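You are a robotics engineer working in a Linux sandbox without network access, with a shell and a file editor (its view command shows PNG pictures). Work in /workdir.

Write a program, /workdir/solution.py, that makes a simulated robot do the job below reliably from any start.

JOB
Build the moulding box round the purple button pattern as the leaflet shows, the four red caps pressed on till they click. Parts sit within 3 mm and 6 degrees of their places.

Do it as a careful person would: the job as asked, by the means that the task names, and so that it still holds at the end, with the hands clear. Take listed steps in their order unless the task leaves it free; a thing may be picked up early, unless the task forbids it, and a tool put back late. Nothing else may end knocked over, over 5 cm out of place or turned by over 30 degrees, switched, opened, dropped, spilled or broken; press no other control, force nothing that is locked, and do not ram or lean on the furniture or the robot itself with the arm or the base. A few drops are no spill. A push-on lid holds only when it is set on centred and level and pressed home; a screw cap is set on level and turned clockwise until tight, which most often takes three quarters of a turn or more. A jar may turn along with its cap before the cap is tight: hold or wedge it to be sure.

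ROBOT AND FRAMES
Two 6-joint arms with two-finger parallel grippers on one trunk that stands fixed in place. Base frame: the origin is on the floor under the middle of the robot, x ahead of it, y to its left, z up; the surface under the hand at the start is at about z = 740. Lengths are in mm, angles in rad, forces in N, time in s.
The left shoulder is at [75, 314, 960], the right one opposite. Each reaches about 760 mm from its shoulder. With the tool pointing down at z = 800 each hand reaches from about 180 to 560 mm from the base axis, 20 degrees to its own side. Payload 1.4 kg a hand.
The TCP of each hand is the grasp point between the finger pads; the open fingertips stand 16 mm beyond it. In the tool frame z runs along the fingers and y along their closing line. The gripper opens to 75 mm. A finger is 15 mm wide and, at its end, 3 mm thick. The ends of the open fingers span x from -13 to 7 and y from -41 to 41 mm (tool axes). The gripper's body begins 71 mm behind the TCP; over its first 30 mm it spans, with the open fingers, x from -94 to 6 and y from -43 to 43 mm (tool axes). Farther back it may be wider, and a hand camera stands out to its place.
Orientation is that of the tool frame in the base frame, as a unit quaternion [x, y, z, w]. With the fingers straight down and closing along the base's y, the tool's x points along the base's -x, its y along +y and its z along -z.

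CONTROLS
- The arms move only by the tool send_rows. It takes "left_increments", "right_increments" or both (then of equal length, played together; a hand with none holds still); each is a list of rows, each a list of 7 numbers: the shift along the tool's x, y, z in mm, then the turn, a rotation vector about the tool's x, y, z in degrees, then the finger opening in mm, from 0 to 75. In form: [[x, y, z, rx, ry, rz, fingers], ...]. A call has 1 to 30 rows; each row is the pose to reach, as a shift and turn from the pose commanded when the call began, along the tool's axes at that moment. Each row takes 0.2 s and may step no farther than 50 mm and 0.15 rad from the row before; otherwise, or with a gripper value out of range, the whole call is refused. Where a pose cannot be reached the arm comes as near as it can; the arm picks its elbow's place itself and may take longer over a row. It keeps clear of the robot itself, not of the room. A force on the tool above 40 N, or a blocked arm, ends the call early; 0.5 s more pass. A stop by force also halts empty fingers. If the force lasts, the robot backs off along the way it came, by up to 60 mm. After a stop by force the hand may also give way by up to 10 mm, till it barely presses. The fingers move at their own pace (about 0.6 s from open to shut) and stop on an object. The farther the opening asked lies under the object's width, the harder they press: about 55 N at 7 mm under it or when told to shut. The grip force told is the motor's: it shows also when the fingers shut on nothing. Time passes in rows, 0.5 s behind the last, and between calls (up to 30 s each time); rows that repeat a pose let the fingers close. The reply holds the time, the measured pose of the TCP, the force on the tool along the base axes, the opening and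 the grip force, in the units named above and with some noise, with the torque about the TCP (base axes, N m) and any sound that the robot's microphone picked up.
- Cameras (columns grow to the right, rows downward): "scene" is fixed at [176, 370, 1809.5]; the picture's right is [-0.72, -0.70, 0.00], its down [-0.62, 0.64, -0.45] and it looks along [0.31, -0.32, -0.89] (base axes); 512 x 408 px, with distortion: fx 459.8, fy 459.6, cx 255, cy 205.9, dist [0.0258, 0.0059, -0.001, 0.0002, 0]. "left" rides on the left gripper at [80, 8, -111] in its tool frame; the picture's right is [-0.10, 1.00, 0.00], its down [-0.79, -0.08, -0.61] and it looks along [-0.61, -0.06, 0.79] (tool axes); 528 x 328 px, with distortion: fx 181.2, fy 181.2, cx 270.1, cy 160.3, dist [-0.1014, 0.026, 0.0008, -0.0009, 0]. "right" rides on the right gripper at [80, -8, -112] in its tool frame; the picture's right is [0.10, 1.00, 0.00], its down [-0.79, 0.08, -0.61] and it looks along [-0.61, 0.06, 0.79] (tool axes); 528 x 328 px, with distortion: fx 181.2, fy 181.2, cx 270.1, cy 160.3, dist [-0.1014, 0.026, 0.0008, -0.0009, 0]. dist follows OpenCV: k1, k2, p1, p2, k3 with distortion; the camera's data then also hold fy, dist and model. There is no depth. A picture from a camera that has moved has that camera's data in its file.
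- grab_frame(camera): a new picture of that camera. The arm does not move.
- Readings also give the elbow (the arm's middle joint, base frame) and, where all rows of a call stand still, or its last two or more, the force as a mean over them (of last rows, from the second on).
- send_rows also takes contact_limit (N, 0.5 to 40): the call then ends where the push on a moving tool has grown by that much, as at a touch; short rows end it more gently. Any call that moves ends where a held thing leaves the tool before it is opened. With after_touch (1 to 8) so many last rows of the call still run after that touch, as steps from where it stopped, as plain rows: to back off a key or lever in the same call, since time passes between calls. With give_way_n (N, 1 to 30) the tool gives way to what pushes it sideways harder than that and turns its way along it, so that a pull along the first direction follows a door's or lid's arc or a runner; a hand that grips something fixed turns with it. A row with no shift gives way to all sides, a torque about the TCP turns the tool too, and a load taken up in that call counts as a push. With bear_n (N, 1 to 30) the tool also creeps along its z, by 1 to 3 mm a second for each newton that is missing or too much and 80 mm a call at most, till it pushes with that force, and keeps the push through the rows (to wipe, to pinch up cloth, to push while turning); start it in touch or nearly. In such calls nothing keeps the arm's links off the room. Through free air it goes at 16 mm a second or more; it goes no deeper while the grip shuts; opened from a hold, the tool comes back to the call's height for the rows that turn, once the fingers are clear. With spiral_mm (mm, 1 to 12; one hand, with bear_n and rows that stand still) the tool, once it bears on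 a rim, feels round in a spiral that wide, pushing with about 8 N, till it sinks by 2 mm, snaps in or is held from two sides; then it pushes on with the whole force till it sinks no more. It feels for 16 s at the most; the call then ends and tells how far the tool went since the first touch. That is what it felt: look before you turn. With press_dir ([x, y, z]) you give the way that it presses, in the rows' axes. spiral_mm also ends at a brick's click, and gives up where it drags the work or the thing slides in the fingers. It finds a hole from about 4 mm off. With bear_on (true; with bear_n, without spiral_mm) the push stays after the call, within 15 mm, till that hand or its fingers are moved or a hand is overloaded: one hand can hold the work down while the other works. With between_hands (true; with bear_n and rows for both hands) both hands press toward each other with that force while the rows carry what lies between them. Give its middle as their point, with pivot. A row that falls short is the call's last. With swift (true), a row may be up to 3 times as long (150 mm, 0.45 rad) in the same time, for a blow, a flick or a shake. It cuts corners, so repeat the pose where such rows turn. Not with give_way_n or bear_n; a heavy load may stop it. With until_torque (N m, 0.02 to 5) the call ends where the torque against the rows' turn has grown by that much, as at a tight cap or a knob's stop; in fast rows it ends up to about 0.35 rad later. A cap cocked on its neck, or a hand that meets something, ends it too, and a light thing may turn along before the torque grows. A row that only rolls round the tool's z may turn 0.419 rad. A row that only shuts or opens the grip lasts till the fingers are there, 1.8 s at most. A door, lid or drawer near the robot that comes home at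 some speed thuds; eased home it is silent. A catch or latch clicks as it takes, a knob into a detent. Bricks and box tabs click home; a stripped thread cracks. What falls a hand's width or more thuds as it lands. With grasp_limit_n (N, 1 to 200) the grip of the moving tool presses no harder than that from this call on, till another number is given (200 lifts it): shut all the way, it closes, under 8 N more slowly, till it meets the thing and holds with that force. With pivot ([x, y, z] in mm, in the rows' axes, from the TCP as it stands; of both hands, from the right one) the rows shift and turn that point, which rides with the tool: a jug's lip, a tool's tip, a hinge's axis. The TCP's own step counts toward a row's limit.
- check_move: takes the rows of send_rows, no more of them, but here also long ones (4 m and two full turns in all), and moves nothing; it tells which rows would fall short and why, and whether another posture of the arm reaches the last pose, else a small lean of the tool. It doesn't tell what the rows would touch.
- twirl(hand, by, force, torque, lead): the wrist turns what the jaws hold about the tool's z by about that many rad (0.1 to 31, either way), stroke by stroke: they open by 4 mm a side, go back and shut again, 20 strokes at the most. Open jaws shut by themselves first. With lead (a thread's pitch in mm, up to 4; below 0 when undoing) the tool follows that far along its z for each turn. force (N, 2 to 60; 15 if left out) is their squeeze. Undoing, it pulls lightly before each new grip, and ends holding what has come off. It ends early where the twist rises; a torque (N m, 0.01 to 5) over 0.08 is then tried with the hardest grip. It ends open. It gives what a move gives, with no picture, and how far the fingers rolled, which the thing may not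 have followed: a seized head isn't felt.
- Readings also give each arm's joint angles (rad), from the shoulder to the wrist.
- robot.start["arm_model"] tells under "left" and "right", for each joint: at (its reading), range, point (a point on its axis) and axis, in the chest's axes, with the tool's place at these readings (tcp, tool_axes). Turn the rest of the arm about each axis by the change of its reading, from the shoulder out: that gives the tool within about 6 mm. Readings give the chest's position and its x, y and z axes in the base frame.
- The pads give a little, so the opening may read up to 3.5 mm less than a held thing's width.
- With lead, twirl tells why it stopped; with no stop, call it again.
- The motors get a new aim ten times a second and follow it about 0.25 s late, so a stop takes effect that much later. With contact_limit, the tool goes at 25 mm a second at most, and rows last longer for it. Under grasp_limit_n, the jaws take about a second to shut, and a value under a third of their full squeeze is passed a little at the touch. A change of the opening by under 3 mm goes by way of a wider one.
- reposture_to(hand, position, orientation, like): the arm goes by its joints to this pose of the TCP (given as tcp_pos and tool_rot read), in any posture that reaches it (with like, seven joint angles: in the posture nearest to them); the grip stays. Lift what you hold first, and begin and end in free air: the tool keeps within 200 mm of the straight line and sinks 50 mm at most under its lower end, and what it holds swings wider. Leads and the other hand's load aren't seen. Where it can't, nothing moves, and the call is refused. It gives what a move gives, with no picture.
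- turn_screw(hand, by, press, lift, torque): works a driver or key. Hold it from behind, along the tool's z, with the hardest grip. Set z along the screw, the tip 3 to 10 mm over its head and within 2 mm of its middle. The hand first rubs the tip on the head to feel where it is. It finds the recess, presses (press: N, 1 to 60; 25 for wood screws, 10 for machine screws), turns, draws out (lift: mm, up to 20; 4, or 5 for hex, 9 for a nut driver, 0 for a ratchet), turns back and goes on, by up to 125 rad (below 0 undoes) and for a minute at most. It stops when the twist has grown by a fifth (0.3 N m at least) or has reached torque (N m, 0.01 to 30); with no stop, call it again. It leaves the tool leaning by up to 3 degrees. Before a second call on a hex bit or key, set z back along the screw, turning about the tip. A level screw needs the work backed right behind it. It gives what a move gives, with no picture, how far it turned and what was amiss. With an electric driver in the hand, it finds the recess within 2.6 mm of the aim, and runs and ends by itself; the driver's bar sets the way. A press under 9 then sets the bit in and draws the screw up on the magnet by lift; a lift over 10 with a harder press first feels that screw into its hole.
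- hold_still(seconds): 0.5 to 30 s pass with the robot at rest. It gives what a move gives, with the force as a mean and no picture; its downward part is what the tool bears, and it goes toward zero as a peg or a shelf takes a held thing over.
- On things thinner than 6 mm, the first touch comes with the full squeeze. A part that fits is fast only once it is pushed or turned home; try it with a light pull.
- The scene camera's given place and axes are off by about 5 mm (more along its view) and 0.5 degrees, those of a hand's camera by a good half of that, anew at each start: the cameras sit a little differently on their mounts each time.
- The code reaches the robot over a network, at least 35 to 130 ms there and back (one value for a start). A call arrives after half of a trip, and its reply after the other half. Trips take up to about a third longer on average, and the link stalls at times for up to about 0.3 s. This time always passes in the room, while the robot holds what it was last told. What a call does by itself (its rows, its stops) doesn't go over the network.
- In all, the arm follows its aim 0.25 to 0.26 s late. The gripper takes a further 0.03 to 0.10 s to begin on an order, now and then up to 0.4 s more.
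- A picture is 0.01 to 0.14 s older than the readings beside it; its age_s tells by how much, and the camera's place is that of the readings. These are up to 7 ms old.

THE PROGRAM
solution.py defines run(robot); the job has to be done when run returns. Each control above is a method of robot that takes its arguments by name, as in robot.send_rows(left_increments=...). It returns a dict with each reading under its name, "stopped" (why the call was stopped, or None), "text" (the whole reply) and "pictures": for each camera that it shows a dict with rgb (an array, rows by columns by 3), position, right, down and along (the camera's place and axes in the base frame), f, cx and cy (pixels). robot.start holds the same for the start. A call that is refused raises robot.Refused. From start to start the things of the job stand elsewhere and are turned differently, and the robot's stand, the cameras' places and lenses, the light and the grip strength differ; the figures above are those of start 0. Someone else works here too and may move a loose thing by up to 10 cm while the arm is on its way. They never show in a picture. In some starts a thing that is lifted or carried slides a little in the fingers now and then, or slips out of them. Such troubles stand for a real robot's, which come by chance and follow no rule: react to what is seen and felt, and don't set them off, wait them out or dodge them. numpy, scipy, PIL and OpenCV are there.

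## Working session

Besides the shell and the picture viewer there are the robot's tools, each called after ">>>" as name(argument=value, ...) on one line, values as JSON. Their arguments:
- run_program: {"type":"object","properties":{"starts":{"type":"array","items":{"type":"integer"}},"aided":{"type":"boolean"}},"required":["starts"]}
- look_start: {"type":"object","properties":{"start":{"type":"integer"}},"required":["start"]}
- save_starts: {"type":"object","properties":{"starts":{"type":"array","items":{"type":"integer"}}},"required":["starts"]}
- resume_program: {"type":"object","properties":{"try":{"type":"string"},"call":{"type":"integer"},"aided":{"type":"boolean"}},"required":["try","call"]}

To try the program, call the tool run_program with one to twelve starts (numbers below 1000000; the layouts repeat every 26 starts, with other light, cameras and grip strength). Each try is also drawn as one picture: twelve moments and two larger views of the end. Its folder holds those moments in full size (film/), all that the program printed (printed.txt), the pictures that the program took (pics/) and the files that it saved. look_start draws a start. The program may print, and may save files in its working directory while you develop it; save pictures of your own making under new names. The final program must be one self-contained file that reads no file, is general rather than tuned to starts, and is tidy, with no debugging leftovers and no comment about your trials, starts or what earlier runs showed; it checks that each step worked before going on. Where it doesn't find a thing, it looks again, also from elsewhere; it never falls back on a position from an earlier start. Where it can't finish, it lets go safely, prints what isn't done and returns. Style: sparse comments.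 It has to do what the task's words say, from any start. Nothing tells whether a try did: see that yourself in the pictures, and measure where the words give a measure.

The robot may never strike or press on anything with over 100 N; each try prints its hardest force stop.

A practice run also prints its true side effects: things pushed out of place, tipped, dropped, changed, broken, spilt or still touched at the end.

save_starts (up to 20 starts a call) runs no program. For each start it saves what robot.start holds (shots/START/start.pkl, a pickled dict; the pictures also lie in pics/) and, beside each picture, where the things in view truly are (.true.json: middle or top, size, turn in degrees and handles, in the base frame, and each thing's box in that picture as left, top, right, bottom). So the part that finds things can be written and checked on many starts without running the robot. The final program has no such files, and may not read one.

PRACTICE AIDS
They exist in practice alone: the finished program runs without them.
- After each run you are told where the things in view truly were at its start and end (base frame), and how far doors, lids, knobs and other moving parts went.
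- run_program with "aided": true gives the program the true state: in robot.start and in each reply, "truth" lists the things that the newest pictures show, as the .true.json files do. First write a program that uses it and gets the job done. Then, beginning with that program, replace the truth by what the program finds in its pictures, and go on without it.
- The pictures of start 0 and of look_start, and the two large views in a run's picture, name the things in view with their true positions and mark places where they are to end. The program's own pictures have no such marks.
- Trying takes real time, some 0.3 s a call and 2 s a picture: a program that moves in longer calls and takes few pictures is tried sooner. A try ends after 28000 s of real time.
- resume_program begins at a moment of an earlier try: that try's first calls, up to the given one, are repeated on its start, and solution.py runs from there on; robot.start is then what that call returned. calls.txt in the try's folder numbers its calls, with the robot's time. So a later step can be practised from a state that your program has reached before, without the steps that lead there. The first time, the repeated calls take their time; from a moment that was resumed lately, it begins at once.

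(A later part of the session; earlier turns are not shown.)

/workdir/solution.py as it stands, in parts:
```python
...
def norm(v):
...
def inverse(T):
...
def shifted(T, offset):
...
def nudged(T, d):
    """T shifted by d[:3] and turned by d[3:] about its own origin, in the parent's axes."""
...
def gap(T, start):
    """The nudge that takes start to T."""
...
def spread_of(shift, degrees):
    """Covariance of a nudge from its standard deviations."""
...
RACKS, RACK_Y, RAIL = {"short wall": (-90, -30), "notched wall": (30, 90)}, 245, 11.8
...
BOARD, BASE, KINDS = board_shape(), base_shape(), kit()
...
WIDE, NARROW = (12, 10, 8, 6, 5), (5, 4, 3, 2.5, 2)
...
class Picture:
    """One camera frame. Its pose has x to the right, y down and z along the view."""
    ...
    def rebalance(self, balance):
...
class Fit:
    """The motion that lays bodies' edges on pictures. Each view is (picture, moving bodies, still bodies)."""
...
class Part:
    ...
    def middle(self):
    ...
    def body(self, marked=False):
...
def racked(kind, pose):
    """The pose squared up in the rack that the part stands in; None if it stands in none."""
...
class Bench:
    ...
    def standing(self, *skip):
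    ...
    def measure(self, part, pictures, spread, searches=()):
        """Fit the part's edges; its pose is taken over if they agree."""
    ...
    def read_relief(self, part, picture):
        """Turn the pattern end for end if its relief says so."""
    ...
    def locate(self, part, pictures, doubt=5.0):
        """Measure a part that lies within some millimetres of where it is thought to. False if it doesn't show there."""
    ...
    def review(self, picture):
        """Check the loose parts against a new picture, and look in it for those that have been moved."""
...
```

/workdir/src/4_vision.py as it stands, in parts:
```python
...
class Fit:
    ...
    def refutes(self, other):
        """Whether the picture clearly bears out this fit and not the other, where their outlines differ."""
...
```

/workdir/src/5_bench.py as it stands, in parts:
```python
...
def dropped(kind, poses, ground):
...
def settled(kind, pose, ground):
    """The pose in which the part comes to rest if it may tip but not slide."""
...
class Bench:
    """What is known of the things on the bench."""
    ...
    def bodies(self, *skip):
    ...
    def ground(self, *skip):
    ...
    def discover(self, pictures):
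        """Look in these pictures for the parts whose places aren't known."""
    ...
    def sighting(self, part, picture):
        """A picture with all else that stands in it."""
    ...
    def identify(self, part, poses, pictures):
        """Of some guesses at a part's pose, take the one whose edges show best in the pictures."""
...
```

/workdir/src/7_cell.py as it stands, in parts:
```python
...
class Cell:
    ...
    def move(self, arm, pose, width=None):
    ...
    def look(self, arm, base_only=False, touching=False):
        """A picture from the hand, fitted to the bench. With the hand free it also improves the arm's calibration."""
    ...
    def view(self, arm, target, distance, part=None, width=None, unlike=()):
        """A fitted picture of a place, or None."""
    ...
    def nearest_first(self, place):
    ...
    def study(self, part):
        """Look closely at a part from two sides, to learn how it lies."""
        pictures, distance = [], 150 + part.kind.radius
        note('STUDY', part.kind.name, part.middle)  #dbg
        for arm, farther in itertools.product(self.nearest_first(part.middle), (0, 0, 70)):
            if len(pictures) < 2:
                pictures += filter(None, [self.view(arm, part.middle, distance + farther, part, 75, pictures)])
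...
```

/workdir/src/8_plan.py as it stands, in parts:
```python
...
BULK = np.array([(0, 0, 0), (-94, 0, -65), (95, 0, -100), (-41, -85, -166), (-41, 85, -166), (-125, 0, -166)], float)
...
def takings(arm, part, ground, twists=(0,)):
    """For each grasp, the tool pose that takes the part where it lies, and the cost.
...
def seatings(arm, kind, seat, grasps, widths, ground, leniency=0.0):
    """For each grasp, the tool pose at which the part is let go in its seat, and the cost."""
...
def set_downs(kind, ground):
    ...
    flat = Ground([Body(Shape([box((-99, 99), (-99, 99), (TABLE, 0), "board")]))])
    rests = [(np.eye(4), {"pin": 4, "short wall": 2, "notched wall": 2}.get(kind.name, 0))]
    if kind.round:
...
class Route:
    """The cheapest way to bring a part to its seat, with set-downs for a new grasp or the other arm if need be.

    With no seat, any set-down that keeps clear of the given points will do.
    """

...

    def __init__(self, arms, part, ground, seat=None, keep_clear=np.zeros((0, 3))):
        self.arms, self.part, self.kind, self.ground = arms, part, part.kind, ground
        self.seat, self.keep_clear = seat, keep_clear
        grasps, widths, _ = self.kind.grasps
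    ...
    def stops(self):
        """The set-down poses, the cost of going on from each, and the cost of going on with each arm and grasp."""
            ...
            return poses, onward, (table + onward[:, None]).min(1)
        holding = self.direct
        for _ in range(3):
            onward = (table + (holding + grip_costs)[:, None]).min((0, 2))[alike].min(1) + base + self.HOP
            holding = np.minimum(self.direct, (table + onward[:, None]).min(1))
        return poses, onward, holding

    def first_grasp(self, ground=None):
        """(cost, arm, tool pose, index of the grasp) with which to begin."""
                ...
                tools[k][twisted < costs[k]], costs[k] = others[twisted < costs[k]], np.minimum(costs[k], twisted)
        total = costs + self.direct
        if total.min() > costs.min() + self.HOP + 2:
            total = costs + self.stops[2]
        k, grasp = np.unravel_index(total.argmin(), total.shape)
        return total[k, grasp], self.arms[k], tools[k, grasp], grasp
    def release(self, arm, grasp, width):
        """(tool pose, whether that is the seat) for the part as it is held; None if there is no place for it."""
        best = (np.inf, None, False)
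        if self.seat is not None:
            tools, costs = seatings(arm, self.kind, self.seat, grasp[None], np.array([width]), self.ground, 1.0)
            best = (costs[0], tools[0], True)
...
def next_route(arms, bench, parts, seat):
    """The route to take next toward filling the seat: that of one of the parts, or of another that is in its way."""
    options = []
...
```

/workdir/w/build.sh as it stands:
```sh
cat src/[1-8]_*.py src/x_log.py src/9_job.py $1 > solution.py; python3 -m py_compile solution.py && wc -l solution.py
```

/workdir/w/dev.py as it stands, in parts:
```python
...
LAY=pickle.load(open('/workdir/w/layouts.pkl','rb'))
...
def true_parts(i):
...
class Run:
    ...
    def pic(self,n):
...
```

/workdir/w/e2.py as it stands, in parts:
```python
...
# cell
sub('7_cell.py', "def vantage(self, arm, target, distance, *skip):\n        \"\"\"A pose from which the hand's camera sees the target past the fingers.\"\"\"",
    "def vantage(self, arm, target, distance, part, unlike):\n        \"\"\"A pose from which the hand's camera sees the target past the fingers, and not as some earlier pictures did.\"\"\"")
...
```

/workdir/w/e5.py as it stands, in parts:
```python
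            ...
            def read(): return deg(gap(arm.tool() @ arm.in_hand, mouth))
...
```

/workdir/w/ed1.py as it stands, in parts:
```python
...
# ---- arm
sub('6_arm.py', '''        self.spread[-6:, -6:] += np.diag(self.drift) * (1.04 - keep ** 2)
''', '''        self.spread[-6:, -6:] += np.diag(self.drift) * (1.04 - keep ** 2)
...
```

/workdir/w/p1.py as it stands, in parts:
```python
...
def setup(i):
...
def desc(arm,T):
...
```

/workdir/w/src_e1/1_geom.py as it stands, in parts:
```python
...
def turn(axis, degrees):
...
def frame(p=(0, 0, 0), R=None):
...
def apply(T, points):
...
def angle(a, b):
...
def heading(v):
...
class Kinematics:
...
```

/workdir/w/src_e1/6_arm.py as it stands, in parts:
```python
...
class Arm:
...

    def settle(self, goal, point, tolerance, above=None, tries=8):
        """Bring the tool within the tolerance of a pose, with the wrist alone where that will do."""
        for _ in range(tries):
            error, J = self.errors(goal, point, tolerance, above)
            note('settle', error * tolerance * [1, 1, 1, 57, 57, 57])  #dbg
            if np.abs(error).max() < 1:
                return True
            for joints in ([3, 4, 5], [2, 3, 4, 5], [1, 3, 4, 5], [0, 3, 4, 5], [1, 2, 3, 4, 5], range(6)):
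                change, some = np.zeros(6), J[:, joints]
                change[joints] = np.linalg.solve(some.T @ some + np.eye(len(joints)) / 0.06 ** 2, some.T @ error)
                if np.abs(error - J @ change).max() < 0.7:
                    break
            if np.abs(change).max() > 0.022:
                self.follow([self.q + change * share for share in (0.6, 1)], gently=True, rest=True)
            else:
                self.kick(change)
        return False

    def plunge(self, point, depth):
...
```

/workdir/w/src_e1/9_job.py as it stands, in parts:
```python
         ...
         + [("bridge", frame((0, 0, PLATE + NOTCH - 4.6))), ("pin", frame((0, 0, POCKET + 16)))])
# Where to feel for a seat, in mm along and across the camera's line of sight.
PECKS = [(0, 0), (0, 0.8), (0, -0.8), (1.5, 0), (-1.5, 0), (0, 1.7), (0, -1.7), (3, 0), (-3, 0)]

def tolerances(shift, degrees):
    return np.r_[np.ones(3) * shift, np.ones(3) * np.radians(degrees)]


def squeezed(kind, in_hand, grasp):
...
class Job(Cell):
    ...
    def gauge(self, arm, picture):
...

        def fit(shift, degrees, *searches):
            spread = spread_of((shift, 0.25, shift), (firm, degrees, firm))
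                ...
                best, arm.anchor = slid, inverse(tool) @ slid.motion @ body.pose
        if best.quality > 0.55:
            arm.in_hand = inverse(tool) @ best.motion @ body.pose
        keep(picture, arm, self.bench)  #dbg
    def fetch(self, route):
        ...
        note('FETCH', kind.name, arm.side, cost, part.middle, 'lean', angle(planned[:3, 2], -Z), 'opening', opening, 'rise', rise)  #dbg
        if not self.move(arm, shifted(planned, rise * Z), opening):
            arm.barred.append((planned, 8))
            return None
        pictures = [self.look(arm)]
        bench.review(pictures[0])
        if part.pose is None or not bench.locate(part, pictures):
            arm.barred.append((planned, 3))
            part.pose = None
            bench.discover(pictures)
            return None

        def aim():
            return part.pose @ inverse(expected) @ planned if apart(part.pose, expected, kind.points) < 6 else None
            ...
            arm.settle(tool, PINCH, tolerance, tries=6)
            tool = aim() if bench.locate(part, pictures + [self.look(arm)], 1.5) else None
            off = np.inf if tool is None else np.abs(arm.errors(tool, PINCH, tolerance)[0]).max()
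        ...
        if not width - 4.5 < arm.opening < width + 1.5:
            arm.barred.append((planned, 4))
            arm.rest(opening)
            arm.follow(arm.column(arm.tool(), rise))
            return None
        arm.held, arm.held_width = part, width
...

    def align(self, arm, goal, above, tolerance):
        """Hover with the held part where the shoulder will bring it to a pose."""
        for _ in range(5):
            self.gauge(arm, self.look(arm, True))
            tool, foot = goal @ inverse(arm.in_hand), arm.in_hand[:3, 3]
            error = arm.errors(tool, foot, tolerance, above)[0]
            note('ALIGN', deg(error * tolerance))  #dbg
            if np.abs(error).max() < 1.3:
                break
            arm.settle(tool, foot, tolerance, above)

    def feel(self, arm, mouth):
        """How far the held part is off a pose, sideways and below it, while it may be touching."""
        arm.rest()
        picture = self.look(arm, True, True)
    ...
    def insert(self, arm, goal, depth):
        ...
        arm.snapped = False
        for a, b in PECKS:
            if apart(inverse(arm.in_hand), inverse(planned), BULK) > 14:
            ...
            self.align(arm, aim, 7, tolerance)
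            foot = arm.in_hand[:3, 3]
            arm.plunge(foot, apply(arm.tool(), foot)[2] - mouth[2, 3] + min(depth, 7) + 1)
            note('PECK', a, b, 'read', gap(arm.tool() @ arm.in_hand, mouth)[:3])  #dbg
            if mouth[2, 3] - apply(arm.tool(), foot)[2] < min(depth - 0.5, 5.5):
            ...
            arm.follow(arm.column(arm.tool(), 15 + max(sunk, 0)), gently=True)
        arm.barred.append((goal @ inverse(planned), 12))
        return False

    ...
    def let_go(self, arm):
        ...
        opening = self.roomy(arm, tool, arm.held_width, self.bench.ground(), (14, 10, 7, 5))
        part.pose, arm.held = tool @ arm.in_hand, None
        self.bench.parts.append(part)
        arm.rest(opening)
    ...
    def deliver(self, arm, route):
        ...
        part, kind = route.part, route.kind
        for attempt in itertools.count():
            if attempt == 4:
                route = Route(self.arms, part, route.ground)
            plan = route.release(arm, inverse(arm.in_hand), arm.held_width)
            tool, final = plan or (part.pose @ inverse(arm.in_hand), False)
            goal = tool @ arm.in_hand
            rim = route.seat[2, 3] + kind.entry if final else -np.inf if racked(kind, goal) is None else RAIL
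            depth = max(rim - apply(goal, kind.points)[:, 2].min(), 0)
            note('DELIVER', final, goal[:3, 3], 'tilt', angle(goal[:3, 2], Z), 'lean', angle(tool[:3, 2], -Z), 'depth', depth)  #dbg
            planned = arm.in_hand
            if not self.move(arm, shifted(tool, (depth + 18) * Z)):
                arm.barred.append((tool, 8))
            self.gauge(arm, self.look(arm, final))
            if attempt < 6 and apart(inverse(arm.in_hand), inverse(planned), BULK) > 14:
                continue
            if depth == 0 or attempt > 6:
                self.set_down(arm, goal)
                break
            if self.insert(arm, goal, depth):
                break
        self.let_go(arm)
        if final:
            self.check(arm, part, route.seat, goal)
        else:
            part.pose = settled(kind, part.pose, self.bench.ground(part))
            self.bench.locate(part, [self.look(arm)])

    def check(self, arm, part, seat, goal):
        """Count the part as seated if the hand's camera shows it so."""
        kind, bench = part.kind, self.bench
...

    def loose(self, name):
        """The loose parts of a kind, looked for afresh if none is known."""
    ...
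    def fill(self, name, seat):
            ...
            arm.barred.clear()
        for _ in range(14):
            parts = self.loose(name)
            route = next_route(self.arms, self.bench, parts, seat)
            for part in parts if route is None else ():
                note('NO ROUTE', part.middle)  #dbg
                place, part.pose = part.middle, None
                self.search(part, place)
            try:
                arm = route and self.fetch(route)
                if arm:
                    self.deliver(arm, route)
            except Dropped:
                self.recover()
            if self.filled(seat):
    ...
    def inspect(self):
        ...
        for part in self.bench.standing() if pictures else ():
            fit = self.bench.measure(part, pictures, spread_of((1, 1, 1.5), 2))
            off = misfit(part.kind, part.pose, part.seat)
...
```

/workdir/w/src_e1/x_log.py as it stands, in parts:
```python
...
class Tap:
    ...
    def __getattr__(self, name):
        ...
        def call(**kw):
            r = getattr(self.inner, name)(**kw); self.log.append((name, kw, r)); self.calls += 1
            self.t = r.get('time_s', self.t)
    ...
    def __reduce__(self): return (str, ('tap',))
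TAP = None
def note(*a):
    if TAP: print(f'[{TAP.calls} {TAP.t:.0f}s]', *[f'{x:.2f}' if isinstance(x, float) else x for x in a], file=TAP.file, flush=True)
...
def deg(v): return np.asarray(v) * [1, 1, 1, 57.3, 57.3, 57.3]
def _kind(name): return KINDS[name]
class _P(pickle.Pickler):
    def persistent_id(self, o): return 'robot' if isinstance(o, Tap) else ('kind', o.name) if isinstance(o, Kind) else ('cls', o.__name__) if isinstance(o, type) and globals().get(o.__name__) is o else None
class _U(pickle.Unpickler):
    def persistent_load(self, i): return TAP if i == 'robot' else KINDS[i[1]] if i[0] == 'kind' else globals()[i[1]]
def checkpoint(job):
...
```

```bash
cd /workdir; cat > w/p2.py <<'EOF'
exec(open('/workdir/w/p1.py').read().split("if __name__")[0])
b,bench,arms=setup(int(sys.argv[1])); name,seat=STEPS[2]
for part in [p for p in bench.parts if p.kind.name=='cone' and p.tilt>50]:
    print(part.middle, part.pose[:3,2])
    r=Route(arms,part,bench.ground(part),seat); G,W,C=part.kind.grasps
    for k,a in enumerate(arms):
        T,c=takings(a,part,r.ground); f=np.isfinite(c)
        for i in np.flatnonzero(f): print(a.side,'take',G[i][:3,2].round(2),apply(G[i],PINCH).round(1),round(float(c[i]),1),round(float(r.stops[2][k][i]),1), desc(a,T[i]), 'ytilt', T[i][2,1].round(2))
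    poses,onward,hold=r.stops
    for up in np.unique(poses[:,2].round(2),axis=0): print('up',up,onward[(poses[:,2].round(2)==up).all(1)].min())
print([ (t['name'],t['centre'],t['yaw'],t['tilt'],t.get('size')) for t in LAY[int(sys.argv[1])] if 'cone' in t['name']])
EOF
python3 w/p2.py 7
```

```text
[-210.05  143.99   -0.58] [-0.98 -0.17  0.  ]
left take [-0.99  0.   -0.1 ] [ 0.  0. 17.] 5.1 inf l lean 6 bend 2.05 j4 0.06 j5 0.61 ytilt 0.0
left take [ 0.99  0.   -0.1 ] [ 0.  0. 17.] 5.1 inf l lean 6 bend 2.05 j4 0.06 j5 0.61 ytilt 0.0
left take [-1.  0. -0.] [ 0.  0. 17.] 4.3 inf l lean 0 bend 1.95 j4 0.00 j5 0.58 ytilt 0.0
left take [ 1.  0. -0.] [ 0.  0. 17.] 4.3 inf l lean 0 bend 1.95 j4 0.00 j5 0.58 ytilt 0.0
up [-0.24  0.    0.97  1.92] 8.858996025242565
up [0. 0. 1. 0.] 7.358996025242565
up [0.24 0.   0.97 1.92] 8.858996025242565
up [0.99 0.12 0.   7.87] 16.637789938661147
[('green locating cone', [385.0, -136.0, 759.0], 179.0, 0, [16.0, 16.0, 20.0]), ('green locating cone', [305.0, 174.0, 751.0], 130.0, 65, [16.0, 16.0, 20.0])]
```

```bash
cd /workdir; cat > w/e3.py <<'EOF'
exec(open('/workdir/w/sub.py').read())
between('8_plan.py', """    if kind.round:
        rests.append((settled""", "    options = []\n    for i in chosen", '''    if kind.round:
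        lying = angle(settled(kind, frame(R=turn(Y, -90)) @ frame(-kind.middle), flat)[:3, 2], Z)
        tilts = [(-lying, 2)] + [(-14, 1.5), (14, 1.5)] * (kind.name != "pin")
        rests += [(dropped(kind, frame(R=turn(Y, tilt)), flat), cost) for tilt, cost in tilts]
''')
EOF
python3 w/e3.py; python3 w/p2.py 7; ls shots/7 shots/7/pics; python3 - <<'EOF'
import cv2,json,numpy as np
for s in (7,22):
  for c in ('scene','left','right'):
    t=json.load(open(f'/workdir/shots/{s}/pics/000_{c}.true.json'))
    th=t if isinstance(t,list) else t.get('things',t)
    print(s,c,[x for x in th if 'cone' in x['name']])
EOF
```

```text
[-210.05  143.99   -0.58] [-0.98 -0.17  0.  ]
left take [-0.99  0.   -0.1 ] [ 0.  0. 17.] 5.1 17.6 l lean 6 bend 2.05 j4 0.06 j5 0.61 ytilt 0.0
left take [ 0.99  0.   -0.1 ] [ 0.  0. 17.] 5.1 inf l lean 6 bend 2.05 j4 0.06 j5 0.61 ytilt 0.0
left take [-1.  0. -0.] [ 0.  0. 17.] 4.3 16.8 l lean 0 bend 1.95 j4 0.00 j5 0.58 ytilt 0.0
left take [ 1.  0. -0.] [ 0.  0. 17.] 4.3 inf l lean 0 bend 1.95 j4 0.00 j5 0.58 ytilt 0.0
up [-0.24  0.    0.97  1.92] 8.858996025242565
up [0. 0. 1. 0.] 7.358996025242565
up [0.24 0.   0.97 1.92] 8.858996025242565
up [1.   0.   0.   7.92] 15.076554526265209
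[('green locating cone', [385.0, -136.0, 759.0], 179.0, 0, [16.0, 16.0, 20.0]), ('green locating cone', [305.0, 174.0, 751.0], 130.0, 65, [16.0, 16.0, 20.0])]
shots/7:
pics
start.pkl

shots/7/pics:
000_left.json
000_left.png
000_left.true.json
000_right.json
000_right.png
000_right.true.json
000_scene.json
000_scene.png
000_scene.true.json
7 scene [{'name': 'green locating cone', 'centre': [385.0, -136.0, 759.0], 'size': [16.0, 16.0, 20.0], 'yaw': 179.0, 'tilt': 0, 'foot_top_z': [749.0, 769.0], 'box': [277, 263, 285, 271]}, {'name': 'green locating cone', 'centre': [305.0, 174.0, 751.0], 'size': [16.0, 16.0, 20.0], 'yaw': 130.0, 'tilt': 65, 'foot_top_z': [737.0, 765.0], 'box': [165, 183, 176, 192]}]
7 left [{'name': 'green locating cone', 'centre': [385.0, -136.0, 759.0], 'size': [16.0, 16.0, 20.0], 'yaw': 179.0, 'tilt': 0, 'foot_top_z': [749.0, 769.0], 'box': [112, 135, 124, 145]}, {'name': 'green locating cone', 'centre': [305.0, 174.0, 751.0], 'size': [16.0, 16.0, 20.0], 'yaw': 130.0, 'tilt': 65, 'foot_top_z': [737.0, 765.0], 'box': [233, 63, 243, 76]}]
7 right [{'name': 'green locating cone', 'centre': [385.0, -136.0, 759.0], 'size': [16.0, 16.0, 20.0], 'yaw': 179.0, 'tilt': 0, 'foot_top_z': [749.0, 769.0], 'box': [393, 145, 404, 155]}, {'name': 'green locating cone', 'centre': [305.0, 174.0, 751.0], 'size': [16.0, 16.0, 20.0], 'yaw': 130.0, 'tilt': 65, 'foot_top_z': [737.0, 765.0]}]
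22 scene [{'name': 'green locating cone', 'centre': [622.0, 375.0, 759.0], 'size': [16.0, 16.0, 20.0], 'yaw': 22.0, 'tilt': 0, 'foot_top_z': [749.0, 769.0], 'box': [252, 106, 257, 114]}, {'name': 'green locating cone', 'centre': [425.0, -287.0, 748.0], 'size': [16.0, 16.0, 20.0], 'yaw': 166.0, 'tilt': 90, 'foot_top_z': [740.0, 756.0], 'box': [339, 354, 348, 365]}]
22 left [{'name': 'green locating cone', 'centre': [622.0, 375.0, 759.0], 'size': [16.0, 16.0, 20.0], 'yaw': 22.0, 'tilt': 0, 'foot_top_z': [749.0, 769.0]}, {'name': 'green locating cone', 'centre': [425.0, -287.0, 748.0], 'size': [16.0, 16.0, 20.0], 'yaw': 166.0, 'tilt': 90, 'foot_top_z': [740.0, 756.0], 'box': [43, 180, 58, 187]}]
22 right [{'name': 'green locating cone', 'centre': [622.0, 375.0, 759.0], 'size': [16.0, 16.0, 20.0], 'yaw': 22.0, 'tilt': 0, 'foot_top_z': [749.0, 769.0]}, {'name': 'green locating cone', 'centre': [425.0, -287.0, 748.0], 'size': [16.0, 16.0, 20.0], 'yaw': 166.0, 'tilt': 90, 'foot_top_z': [740.0, 756.0], 'box': [316, 138, 328, 146]}]
```

```bash
cd /workdir; cat > w/e4.py <<'EOF'
exec(open('/workdir/w/sub.py').read())
J='9_job.py'
between(J, "# Where to feel for a seat", "\n\n\ndef tolerances", '''# Where to feel for a seat: mm along and across the camera's line of sight, and degrees about the vertical.
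PECKS = {True: [(0, 0, 0), (0, 0, 0), (1.5, 0, 0), (-1.5, 0, 0), (0, 1.2, 0), (0, -1.2, 0)],
         False: [(0, 0, 0), (0, 0.8, 0), (0, -0.8, 0), (0, 0, 0.9), (0, 0, -0.9), (1.7, 0, 0), (-1.7, 0, 0)]}''')
between(J, "        def fit(shift, degrees, *searches):", "        if best.quality > 0.55:\n            arm.in_hand", '''        def fit(shift, degrees, sinking=0.0, *searches):
            down = np.r_[tool[2, :3] * [1, 0, 1] * sinking, 0, 0, 0]
            spread = spread_of((shift, 0.25, shift), (firm, degrees, firm)) + np.outer(down, down)
            return Fit([view], apply(tool, PINCH), R @ spread @ R.T, (3, 2, 2), searches)

        best = fit(0.7, 0.6)
        note('gauge', best.quality, best.support, best.count, deg(best.nudge))  #dbg
        if best.support < 0.85:
            slid = max(fit(1.5, 5, 4, NARROW), fit(5, 14, 8, WIDE, NARROW), key=lambda f: f.support)
            note('  wide', slid.quality, slid.support, slid.count, deg(slid.nudge))  #dbg
            if slid.support > max(best.support + 0.1, 0.65) and slid.quality > 0.55 and slid.refutes(best):
                note('SLID', deg(slid.nudge))  #dbg
                best, arm.anchor = slid, inverse(tool) @ slid.motion @ body.pose
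''')
between(J, "        if not self.move(arm, shifted(planned, rise * Z), opening):", "        def aim():", '''        if not self.move(arm, shifted(planned, rise * Z), opening):
            arm.barred.append((planned, 30))
            return None
        picture = self.look(arm)
        if picture.fitted:
            bench.review(picture)
        if not part.sure or not bench.locate(part, picture):
            arm.barred.append((planned, 2))
            part.sure = False
            return None

''')
sub(J, "bench.locate(part, pictures + [self.look(arm)], 1.5)", "bench.locate(part, self.look(arm), 1.5)")
sub(J, """            arm.barred.append((planned, 4))
            arm.rest(opening)
""", """            arm.barred.append((planned, 4))
            part.sure = False
            arm.rest(opening)
""")
between(J, "    def align(self", "    def feel(self", '''    def align(self, arm, goal, above, tolerance):
        """Hover with the held part where the shoulder will bring it to a pose. False if it can't get near."""
        for _ in range(4):
            self.gauge(arm, self.look(arm, True))
            tool, foot = goal @ inverse(arm.in_hand), arm.in_hand[:3, 3]
            error = arm.errors(tool, foot, tolerance, above)[0]
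            note('ALIGN', deg(error * tolerance))  #dbg
            if np.abs(error).max() < 1.3:
                break
            if arm.settle(tool, foot, tolerance, above) > 8:
                return False
        return True

''')
between(J, "        for a, b in PECKS:", "            foot = arm.in_hand[:3, 3]\n            arm.plunge", '''        for a, b, twist in PECKS[kind.round]:
            if apart(inverse(arm.in_hand), inverse(planned), BULK) > 14:
                return False
            aim = nudged(mouth, np.r_[a * along + b * np.cross(Z, along), math.radians(twist) * Z])
            arm.lower(shifted(aim, 7 * Z) @ inverse(arm.in_hand))
            if not self.align(arm, aim, 7, tolerance):
                break
''')
sub(J, "note('PECK', a, b,", "note('PECK', a, b, twist,")
sub(J, "        arm.barred.append((goal @ inverse(planned), 12))\n        return False", "        arm.barred.append((goal @ inverse(planned), 5))\n        return False")
sub(J, """        part.pose, arm.held = tool @ arm.in_hand, None
""", """        part.put(tool @ arm.in_hand)
        arm.held = None
""")
between(J, "        for attempt in itertools.count():", "    def check(self", '''        for attempt in itertools.count():
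            plan = route.release(arm, inverse(arm.in_hand), arm.held_width)
            tool, final = plan or (part.pose @ inverse(arm.in_hand), False)
            goal = tool @ arm.in_hand
            rim = route.seat[2, 3] + kind.entry if final else -np.inf if racked(kind, goal) is None else RAIL
            depth = max(rim - apply(goal, kind.points)[:, 2].min(), 0)
            note('DELIVER', final, goal[:3, 3], 'tilt', angle(goal[:3, 2], Z), 'lean', angle(tool[:3, 2], -Z), 'depth', depth)  #dbg
            planned = arm.in_hand
            arrived = self.move(arm, shifted(tool, (depth + 18) * Z))
            self.gauge(arm, self.look(arm, final))
            if not arrived:
                arm.barred.append((tool, 30))
            if attempt < 6 and (not arrived or apart(inverse(arm.in_hand), inverse(planned), BULK) > 14):
                continue
            if depth == 0 or attempt > 6:
                self.set_down(arm, goal)
                break
            if self.insert(arm, goal, depth):
                break
            if final and apart(inverse(arm.in_hand), inverse(planned), BULK) < 14:
                route = Route(self.arms, part, route.ground, route.seat, regrasp=True)
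        self.let_go(arm)
        if final:
            self.check(arm, part, route.seat)
        else:
            part.pose = settled(kind, part.pose, self.bench.ground(part))
            part.sure = self.bench.locate(part, self.look(arm))

''')
between(J, "    def check(self", "    def loose(self", '''    def check(self, arm, part, seat):
        """Count the part as seated if the hand's camera shows it so."""
        kind, bench, released = part.kind, self.bench, part.pose
        nominal = min((seat @ spin for spin in kind.spins), key=lambda T: norm(gap(T, released)[3:]))
        pictures = [self.look(arm, True)]
        for second in (False, True):
            sightings, options = [bench.sighting(part, picture) for picture in pictures], []
            for start, searches in ((nominal, ()), (nominal, (NARROW,)), (released, (NARROW,))):
                part.pose = start
                fit = bench.measure(part, sightings, spread_of((1, 1, 3), 3), searches)
                options.append((fit.quality + fit.support + 0.12 * (not searches), len(options), part.pose, fit))
            part.pose, fit = max(options)[2:]
            bench.read_relief(part, pictures[-1])
            off = misfit(kind, part.pose, seat)
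            note('CHECK', kind.name, fit.quality, fit.support, fit.count, off, deg(fit.nudge), np.array([o[0] for o in options]))  #dbg
            good = (np.abs(off) < (2.3, 2.0, 5 if kind.round else 3.5)).all()
            if good and fit.quality > 0.55 and fit.support > 0.5 or arm.snapped and kind.name == "cap":
                part.seat, part.pose = seat, part.pose if good else nominal
                return
            if not second:
                pictures += filter(None, [self.view(arm, apply(seat, kind.middle), 200, part, unlike=pictures)])
        note('UNSEATED')  #dbg
        if fit.quality > 0.6:
            part.sightings, part.sure = sightings, True

''')
between(J, "            parts = self.loose(name)\n", "            except Dropped:", '''            parts = self.loose(name)
            route = next_route(self.arms, self.bench, parts, seat)
            try:
                if route is None:
                    note('NO ROUTE', parts[0].middle)  #dbg
                    for part in parts:
                        self.study(part)
                elif not route.part.sure:
                    self.study(route.part)
                elif arm := self.fetch(route):
                    self.deliver(arm, route)
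''')
sub(J, "for _ in range(14):", "for _ in range(18):")
sub(J, "fit = self.bench.measure(part, pictures, spread_of((1, 1, 1.5), 2))", "fit = self.bench.measure(part, [self.bench.sighting(part, p) for p in pictures], spread_of((1, 1, 1.5), 2))")
sub('7_cell.py', '''        note('STUDY', part.kind.name, part.middle)  #dbg
        for arm, farther in itertools.product(self.nearest_first(part.middle), (0, 0, 70)):
            if len(pictures) < 2:''', '''        note('STUDY', part.kind.name, part.middle)  #dbg
        for arm, farther in itertools.product(self.nearest_first(part.middle), (0, 0, 70)):
            if len(pictures) < 2:''')
# arm
between('6_arm.py', "    def settle(self", "            for joints in ([3, 4, 5]", '''    def settle(self, goal, point, tolerance, above=None, tries=8):
        """Bring the tool within the tolerance of a pose, with the wrist alone where that will do.

        Returns what is left of the error, in shares of the tolerance.
        """
        history = []
        while True:
            error, J = self.errors(goal, point, tolerance, above)
            note('settle', error * tolerance * [1, 1, 1, 57, 57, 57])  #dbg
            history.append(np.abs(error).max())
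            blocked = len(history) > 3 and min(history[-3:]) > max(0.85 * history[-4], 5)
            if history[-1] < 1 or len(history) > tries or blocked:
                return history[-1]
''')
sub('6_arm.py', "                self.kick(change)\n        return False\n", "                self.kick(change)\n")
# plan
P='8_plan.py'
sub(P, '''    With no seat, any set-down that keeps clear of the given points will do.
''', '''    With no seat, any set-down that keeps clear of the given points will do. With regrasp, a set-down comes first.
''')
sub(P, "seat=None, keep_clear=np.zeros((0, 3))):", "seat=None, keep_clear=np.zeros((0, 3)), regrasp=False):")
sub(P, "self.seat, self.keep_clear = seat, keep_clear", "self.seat, self.keep_clear, self.regrasp = seat, keep_clear, regrasp")
sub(P, "        if self.seat is not None:\n            tools, costs = seatings(", "        if self.seat is not None and not self.regrasp:\n            tools, costs = seatings(")
sub(P, '''    options = []
    for part in parts:
        route = Route(arms, part, bench.ground(part), seat)''', '''    for part in bench.standing():
        if part.seat is None and (np.abs(part.middle[:2]) < (85, 100)).all():
            route = Route(arms, part, bench.ground(part), seat if part in parts else None, regrasp=True)
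            if np.isfinite(route.first_grasp()[0]):
                return route
    options = []
    for part in parts:
        route = Route(arms, part, bench.ground(part), seat)''')
sub(P, '''"""The route to take next toward filling the seat: that of one of the parts, or of another that is in its way."""''',
 '''"""The route to take next: that of a part astray on the base, of one for the seat, or of another that is in its way."""''')
sub(P, '''        total = costs + self.direct
        if total.min() > costs.min() + self.HOP + 2:
            total = costs + self.stops[2]
''', '''        total = costs + self.direct
        if self.regrasp or total.min() > costs.min() + self.HOP + 2:
            total = costs + self.stops[2]
''')
sub(P, '''        holding = self.direct
        for _ in range(3):
            onward = (table + (holding + grip_costs)[:, None]).min((0, 2))[alike].min(1) + base + self.HOP
            holding = np.minimum(self.direct, (table + onward[:, None]).min(1))
        return poses, onward, holding
''', '''        via = np.inf
        for _ in range(3):
            onward = (table + (np.minimum(self.direct, via) + grip_costs)[:, None]).min((0, 2))[alike].min(1) + base + self.HOP
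            via = (table + onward[:, None]).min(1)
        return poses, onward, via if self.regrasp else np.minimum(self.direct, via)
''')
sub(P, '{"pin": 4, "short wall": 2, "notched wall": 2}', '{"pin": 4, "short wall": 6, "notched wall": 6}')
# dev
L='x_log.py'
sub(L, "            r = getattr(self.inner, name)(**kw);", "            if self.calls > BUDGET: raise KeyboardInterrupt('budget')\n            r = getattr(self.inner, name)(**kw);")
sub(L, "TAP = None\n", "TAP = None; BUDGET = 1100\n")
sub(L, "def _kind(name)", "def _picture(data, balance, state):\n    p = Picture.__new__(Picture); p.raw = np.float32(data); p.rebalance(balance); vars(p).update(state); return p\nPicture.__reduce__ = lambda p: (_picture, (np.uint8(p.raw), p.rgb.sum((0, 1)) / p.raw.sum((0, 1)), {k: v for k, v in vars(p).items() if k not in ('raw', 'rgb', 'features', 'warm', 'tint')}))\ndef _kind(name)")
sub(L, "if isinstance(o, type) and globals().get(o.__name__) is o else None", "if (isinstance(o, type) or o is _picture) and globals().get(o.__name__) is o else ('cls', 'BOARD') if o is BOARD else ('cls', 'BASE') if o is BASE else ('shape', [k.name for k in KINDS.values() if k.shape is o][0]) if isinstance(o, Shape) and any(k.shape is o for k in KINDS.values()) else None")
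sub(L, "KINDS[i[1]] if i[0] == 'kind' else", "KINDS[i[1]] if i[0] == 'kind' else KINDS[i[1]].shape if i[0] == 'shape' else")
EOF
python3 w/e4.py; sh w/build.sh; python3 -m pyflakes solution.py 2>&1 | head
```

```text
2276 solution.py
python3.13: No module named pyflakes
```

```bash
cd /workdir; cat > w/t5.py <<'EOF'
"""replay the survey"""
exec(open('/workdir/w/dev.py').read())
VERB='-v' in sys.argv
def note(*a):
    if VERB: print('  ',*[f'{x:.2f}' if isinstance(x, float) else x for x in a])
def survey(name):
    r=Run(name); ns=sorted(r.kept)[:8]; pics=[r.pic(n) for n in ns]
    for p in pics: p.fitted=True
    import re
    job=restore(sorted(glob.glob(f'/workdir/runs/{name}/state_0_*.pkl'))[0]); n=int(sorted(glob.glob(f'/workdir/runs/{name}/state_0_*.pkl'))[0].split('_')[-1][:-4])
    sc=Picture(r.log[n][2]['pictures']['scene'],job.scene_balance); sc.pose=job.scene_pose; sc.robot=[b for a in job.arms for b in a.bodies(True)]
    bench=Bench(); walls=bench.standing(); bench.discover(pics+[sc])
    for w in walls: bench.identify(w,[w.pose],pics)
    return r,bench,pics
if __name__=='__main__':
  for name in [a for a in sys.argv[1:] if a!='-v']:
    t=time.process_time(); r,bench,pics=survey(name); b,tp=true_parts(int(name.split('start')[1])); line=''
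    for p in bench.parts:
        if p.pose is None: line+=f' {p.kind.name}:NONE'; continue
        q=min([x for x in tp if x.kind is p.kind],key=lambda x:norm(x.middle-p.middle)); e=norm(q.middle-p.middle)
        yaw=0 if p.kind.round else abs((heading(p.pose[:3,0])-heading(q.pose[:3,0])+90)%180-90); tilt=angle(p.pose[:3,2],Z)
        if e>1.8 or not p.sure or yaw>2 or abs(tilt-q.tilt)>3: line+=f' | {p.kind.name} {p.middle.round()} e{e:.1f} y{yaw:.0f} t{tilt:.0f}/{q.tilt} n{len(p.sightings)}{"" if p.sure else " UNSURE"}'
    print(name,round(time.process_time()-t),line,flush=True)
EOF
(python3 w/t5.py $(cd runs; ls -d 019* ) > w/o1.txt 2>&1 &) ; python3 w/t5.py $(cd runs; ls -d 017* 018*) > w/o2.txt 2>&1; sleep 5; cat w/o1.txt w/o2.txt
```

```text
Traceback (most recent call last):
  File "/workdir/w/t5.py", line 17, in <module>
    t=time.process_time(); r,bench,pics=survey(name); b,tp=true_parts(int(name.split('start')[1])); line=''
                                        ~~~~~~^^^^^^
  File "/workdir/w/t5.py", line 10, in survey
    job=restore(sorted(glob.glob(f'/workdir/runs/{name}/state_0_*.pkl'))[0]); n=int(sorted(glob.glob(f'/workdir/runs/{name}/state_0_*.pkl'))[0].split('_')[-1][:-4])
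                ~~~~~~~~~~~~~~~~~~~~~~~~~~~~~~~~~~~~~~~~~~~~~~~~~~~~~~~~^^^
IndexError: list index out of range
```

```bash
cd /workdir; sleep 100; cat w/o1.txt; ls runs/018_start12 runs/017_start2 | tr '\n' ' '
```

```text
019_start26 13 
019_start27 15 
019_start30 12  | cone [127. 293.   8.] e6.8 y0 t90/0 n0 UNSURE
019_start32 14  | cap [-208.  -26.    3.] e1.3 y0 t23/26 n3 | notched wall [ 88. 245.  22.] e2.1 y0 t1/0 n3
019_start33 20  | cone [-210.  143.   -1.] e2.8 y0 t90/65 n3
019_start37 18 
019_start41 16  | cap [  16. -376.    4.] e0.4 y0 t30/34 n3
runs/017_start2: calls.txt film film.png log.pkl pics printed.txt solution.py trace.txt  runs/018_start12: calls.txt film film.png log.pkl pics printed.txt solution.py state_0_25.pkl state_10_391.pkl state_11_429.pkl state_12_467.pkl state_1_62.pkl state_2_114.pkl state_3_151.pkl state_4_187.pkl state_5_222.pkl state_6_254.pkl state_7_291.pkl state_8_321.pkl state_9_361.pkl trace.txt 
```

```bash
cd /workdir; python3 - <<'EOF'
s=open('w/t5.py').read()
a=s.index("    import re"); b=s.index("    for w in walls")
s=s[:a]+'''    f=sorted(glob.glob(f'/workdir/runs/{name}/state_0_*.pkl')); more=[]
    if f:
        job=restore(f[0]); n=int(f[0].split('_')[-1][:-4])
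        sc=Picture(r.log[n][2]['pictures']['scene'],job.scene_balance); sc.pose=job.scene_pose; sc.robot=[b for a in job.arms for b in a.bodies(True)]; more=[sc]
    bench=Bench(); walls=bench.standing(); bench.discover(pics+more)
'''+s[b:]
open('w/t5.py','w').write(s)
EOF
python3 w/t5.py $(cd runs; ls -d 017* 018*) > w/o2.txt 2>&1; cat w/o1.txt w/o2.txt
```

```text
019_start26 13 
019_start27 15 
019_start30 12  | cone [127. 293.   8.] e6.8 y0 t90/0 n0 UNSURE
019_start32 14  | cap [-208.  -26.    3.] e1.3 y0 t23/26 n3 | notched wall [ 88. 245.  22.] e2.1 y0 t1/0 n3
019_start33 20  | cone [-210.  143.   -1.] e2.8 y0 t90/65 n3
019_start37 18 
019_start41 16  | cap [  16. -376.    4.] e0.4 y0 t30/34 n3
019_start44 22  | cap [-206. -175.    4.] e0.5 y0 t27/32 n3 bridge:NONE
019_start45 23  | cone [-148.  221.   10.] e91.1 y0 t0/0 n3 | cap [-208. -219.    4.] e1.0 y0 t24/28 n3 pin:NONE
019_start48 19  | cone [ 57. 245.  10.] e0.2 y0 t0/0 n1 UNSURE
019_start49 20  | cap [-108. -183.   14.] e8.7 y0 t90/0 n0 UNSURE
019_start51 19 
017_start10 19  | cap [-207.  -61.    4.] e0.2 y0 t25/30 n3 | cap [-209.   31.    3.] e0.8 y0 t23/27 n3
017_start11 21  pin:NONE
017_start13 18  | notched wall [ 89. 245.  22.] e1.9 y0 t2/0 n3
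017_start14 16  | cap [-205.  -82.    4.] e0.7 y0 t31/39 n3
017_start16 17 
017_start17 15 
017_start2 13 
017_start20 15  | cap [-209. -220.    3.] e0.4 y0 t23/26 n3
017_start21 18  | cap [-209.   93.    3.] e0.7 y0 t24/27 n3 | bridge [ -39. -364.    8.] e0.8 y2 t180/4 n3
017_start3 19 
017_start5 13  pin:NONE
017_start9 24  bridge:NONE pin:NONE
018_start12 13  | pin [-175. -223.   12.] e7.8 y0 t78/78 n3
018_start22 13  | cone [ 58. 246.   8.] e2.8 y0 t90/0 n2
018_start3 22 
```

```bash
cd /workdir; (python3 w/t5.py -v 018_start22 019_start45 019_start49 | grep -E "cone|start|cap" | grep -vE "identify cap 3 0.[89]" > w/o1.txt &); python3 w/t5.py -v 017_start21 019_start30 | grep -E "cone|start|bridge"; sleep 20; cat w/o1.txt; grep -E "found|gone" runs/019_start45/trace.txt | head -20
```

```text
   found cone [-181.86  167.26   10.01] 0.00
   found cone [  0.   143.11  10.01] 0.00
   found bridge [ -39.52 -367.76    8.13] 3.97
     identify cone 3 1.03 [1. 1. 1.] [-181.91  167.38    9.99] 0.02
     identify cone 3 0.50 [0.34 0.35 0.98] [-183.84  169.89    9.82] 179.99
     identify cone 3 0.52 [0.91 0.69 0.33] [-180.61  170.45    7.47] 88.50
     identify cone 3 1.03 [1. 1. 1.] [ -0.31 143.05  10.01] 0.01
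     identify cone 3 0.78 [0.64 0.86 0.98] [ -3.79 144.9    9.88] 179.98
     identify cone 3 0.86 [0.96 1.   0.95] [ -1.9  143.81   7.86] 90.50
     identify bridge 3 0.96 [0.97 0.89 0.92] [ -38.52 -363.61    7.98] 4.48
     identify bridge 3 0.70 [0.7  0.76 0.83] [ -38.56 -364.09    8.42] 179.55
017_start21 14 
   found cone [-141.86 -264.68   10.01] 0.00
   found bridge [   8.64 -286.71   12.01] 0.00
   found cone [126.96 293.59   7.92] 90.00
     identify cone 3 1.03 [1. 1. 1.] [-141.85 -264.96    9.94] 0.01
     identify cone 3 0.50 [0.33 0.34 0.96] [-144.62 -263.29    9.86] 179.97
     identify cone 3 0.47 [0.46 0.84 0.46] [-141.03 -266.9     7.91] 88.64
     identify bridge 3 1.00 [0.98 0.92 0.99] [   5.62 -287.96   12.06] 0.36
     identify bridge 3 0.66 [0.66 0.64 0.84] [   6.04 -288.71    8.52] 179.86
     identify bridge 3 -0.11 [0.5  0.46 0.31] [   5.38 -287.14   15.01] 90.00
     identify cone 3 -0.03 [0. 0. 0.] [126.96 293.59   7.92] 90.00
     identify cone 3 -0.01 [0. 0. 0.] [121.59 283.13  10.01] 0.00
     identify cone 5 -0.05 [0. 0. 0.] [126.96 293.59   7.92] 90.00
     identify cone 5 -0.03 [0. 0. 0.] [121.59 283.13  10.01] 0.00
     identify cone 9 -0.09 [0. 0. 0.] [126.96 293.59   7.92] 90.00
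     identify cone 9 -0.07 [0. 0. 0.] [121.59 283.13  10.01] 0.00
019_start30 15  | cone [127. 294.   8.] e7.0 y0 t90/0 n0 UNSURE
   found cone [-140.9  -417.56   -0.58] 90.00
   found cap [-148.63 -132.08    7.01] 0.00
   found cap [-101.54 -225.01    7.01] 0.00
   found cap [-108.9  -325.38    7.01] 0.00
   found cap [ 106.41 -336.94    7.01] 0.00
   found cone [ 55.   245.81   7.87] 90.19
     identify cone 3 0.97 [1. 1. 1.] [-140.62 -416.25   -0.64] 89.99
     identify cone 3 0.59 [0.75 0.51 0.53] [-141.24 -418.72    1.49] 0.04
     identify cone 3 0.36 [0.57 0.3  0.53] [-141.41 -413.79    1.41] 180.00
     identify cap 3 1.03 [1. 1. 1.] [-148.98 -131.93    7.01] 0.01
     identify cap 3 0.46 [0.5  0.55 0.65] [-150.03 -129.99   11.35] 89.72
     identify cap 3 1.01 [0.94 1.   1.  ] [-102.03 -224.92    6.99] 0.03
     identify cap 3 1.02 [1.   0.98 1.  ] [-109.03 -325.07    7.05] 0.00
     identify cap 3 0.39 [0.17 0.38 0.91] [-112.65 -322.88   12.98] 88.92
     identify cap 3 1.03 [1. 1. 1.] [ 104.93 -336.91    6.98] 0.04
     identify cone 3 0.71 [0.   0.75 0.62] [ 58.6  244.54   7.98] 89.97
     identify cone 5 -0.05 [0.  0.  0.5] [ 58.64 244.47   7.89] 89.91
     identify cone 9 0.68 [0.  0.  0.6] [ 58.76 244.59   7.99] 90.01
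018_start22 16  | cone [ 59. 245.   8.] e2.7 y0 t90/0 n2
   found cone [-147.7   221.54   10.01] 0.00
   found cone [-56.14 223.54  10.01] 0.00
   found cap [-207.58 -219.5     3.26] 22.57
   found cap [-103.04 -343.35    7.01] 0.00
   found cap [ -58.42 -138.81    7.01] 0.00
   found cap [ -18.36 -248.85    7.01] 0.00
     identify cone 3 1.02 [1.   1.   0.97] [-148.11  221.06    9.98] 0.04
     identify cone 3 0.52 [0.82 0.41 0.53] [-150.59  220.25    9.85] 179.95
     identify cone 3 0.47 [0.44 0.55 0.81] [-149.5   218.94    7.6 ] 90.88
     identify cone 3 0.96 [1.   0.77 1.  ] [-57.05 223.08  10.02] 0.01
     identify cone 3 0.62 [0.44 0.59 0.86] [-59.76 223.46   9.88] 179.96
     identify cone 3 0.44 [0.96 0.46 0.39] [-55.1  224.71   7.64] 89.56
     identify cap 3 0.43 [0.48 0.42 0.69] [-207.88 -218.69    4.44] 84.51
     identify cap 3 1.03 [1. 1. 1.] [-103.81 -342.76    7.03] 0.02
     identify cap 3 0.31 [0.31 0.23 0.59] [-106.6  -339.33   13.89] 90.00
     identify cap 3 1.03 [1. 1. 1.] [ -59.03 -139.13    6.96] 0.03
     identify cap 3 1.03 [1. 1. 1.] [ -19.05 -249.05    6.95] 0.01
019_start45 18  | cone [-148.  221.   10.] e91.1 y0 t0/0 n3 | cap [-208. -219.    4.] e1.0 y0 t24/28 n3 pin:NONE
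   found cone [-59.26 239.07  10.01] 0.00
   found cone [  11.78 -132.08   10.01] 0.00
   found cap [-150.5  -403.44   -1.49] 0.00
   found cap [  -5.59 -174.22    7.01] 0.00
   found cap [-107.13 -183.03   13.77] 90.03
   found cap [  43.37 -360.21    7.01] 0.00
     identify cone 3 1.03 [1. 1. 1.] [-59.97 239.12   9.97] 0.01
     identify cone 3 0.59 [0.47 0.3  0.9 ] [-62.91 240.17   9.9 ] 179.97
     identify cone 3 0.46 [0.46 0.61 0.58] [-61.83 239.81   7.98] 89.89
     identify cone 3 1.03 [1. 1. 1.] [  11.74 -132.37    9.98] 0.00
     identify cone 3 0.57 [0.79 0.38 0.73] [   8.93 -134.65    9.85] 179.97
     identify cone 3 -0.11 [0.54 0.44 0.47] [  12.06 -135.01    7.87] 90.15
     identify cap 3 1.03 [1. 1. 1.] [-150.33 -402.56   -1.57] 0.02
     identify cap 3 1.02 [1.   1.   0.98] [  -6.24 -174.16    6.98] 0.04
     identify cap 3 0.45 [0.75 0.38 0.34] [-107.13 -183.03   13.77] 90.03
     identify cap 5 0.46 [0.8  0.37 0.38] [-105.86 -182.08   12.6 ] 89.17
     identify cap 9 0.38 [0.8  0.24 0.38] [-107.13 -183.03   13.77] 90.03
     identify cap 3 1.03 [1. 1. 1.] [  42.57 -359.65    7.02] 0.05
019_start49 14  | cap [-107. -183.   14.] e8.5 y0 t90/0 n0 UNSURE
[25 61s] found pattern [-143.6   -84.68    8.01] 0.00
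[25 61s] found cone [-147.77  221.47   10.01] 0.00
[25 61s] found cone [-55.97 223.52  10.01] 0.00
[25 61s] found cap [-207.44 -219.75    3.28] 22.45
[25 61s] found cap [-103.27 -343.18    7.01] 0.00
[25 61s] found cap [ -58.18 -139.04    7.01] 0.00
[25 61s] found cap [ -18.19 -249.4     7.01] 0.00
[25 61s] found bridge [ 125.65 -335.55    9.58] 3.04
[26 61s] found pin [ 102.1  -174.11   52.01] 0.00
[2591 3794s] found short wall [-95.02 343.99   2.18] 90.00
[2593 3805s] found cone [-56.67 223.52   7.92] 90.00
[2597 3833s] found cone [-53.35 220.6   10.01] 0.00
[2617 3891s] found cone [-51.33 220.73  10.01] 0.00
[2656 4014s] found cone [-55.61 221.17   7.87] 90.00
[2744 4163s] found cone [-52.42 210.05  10.01] 0.00
```

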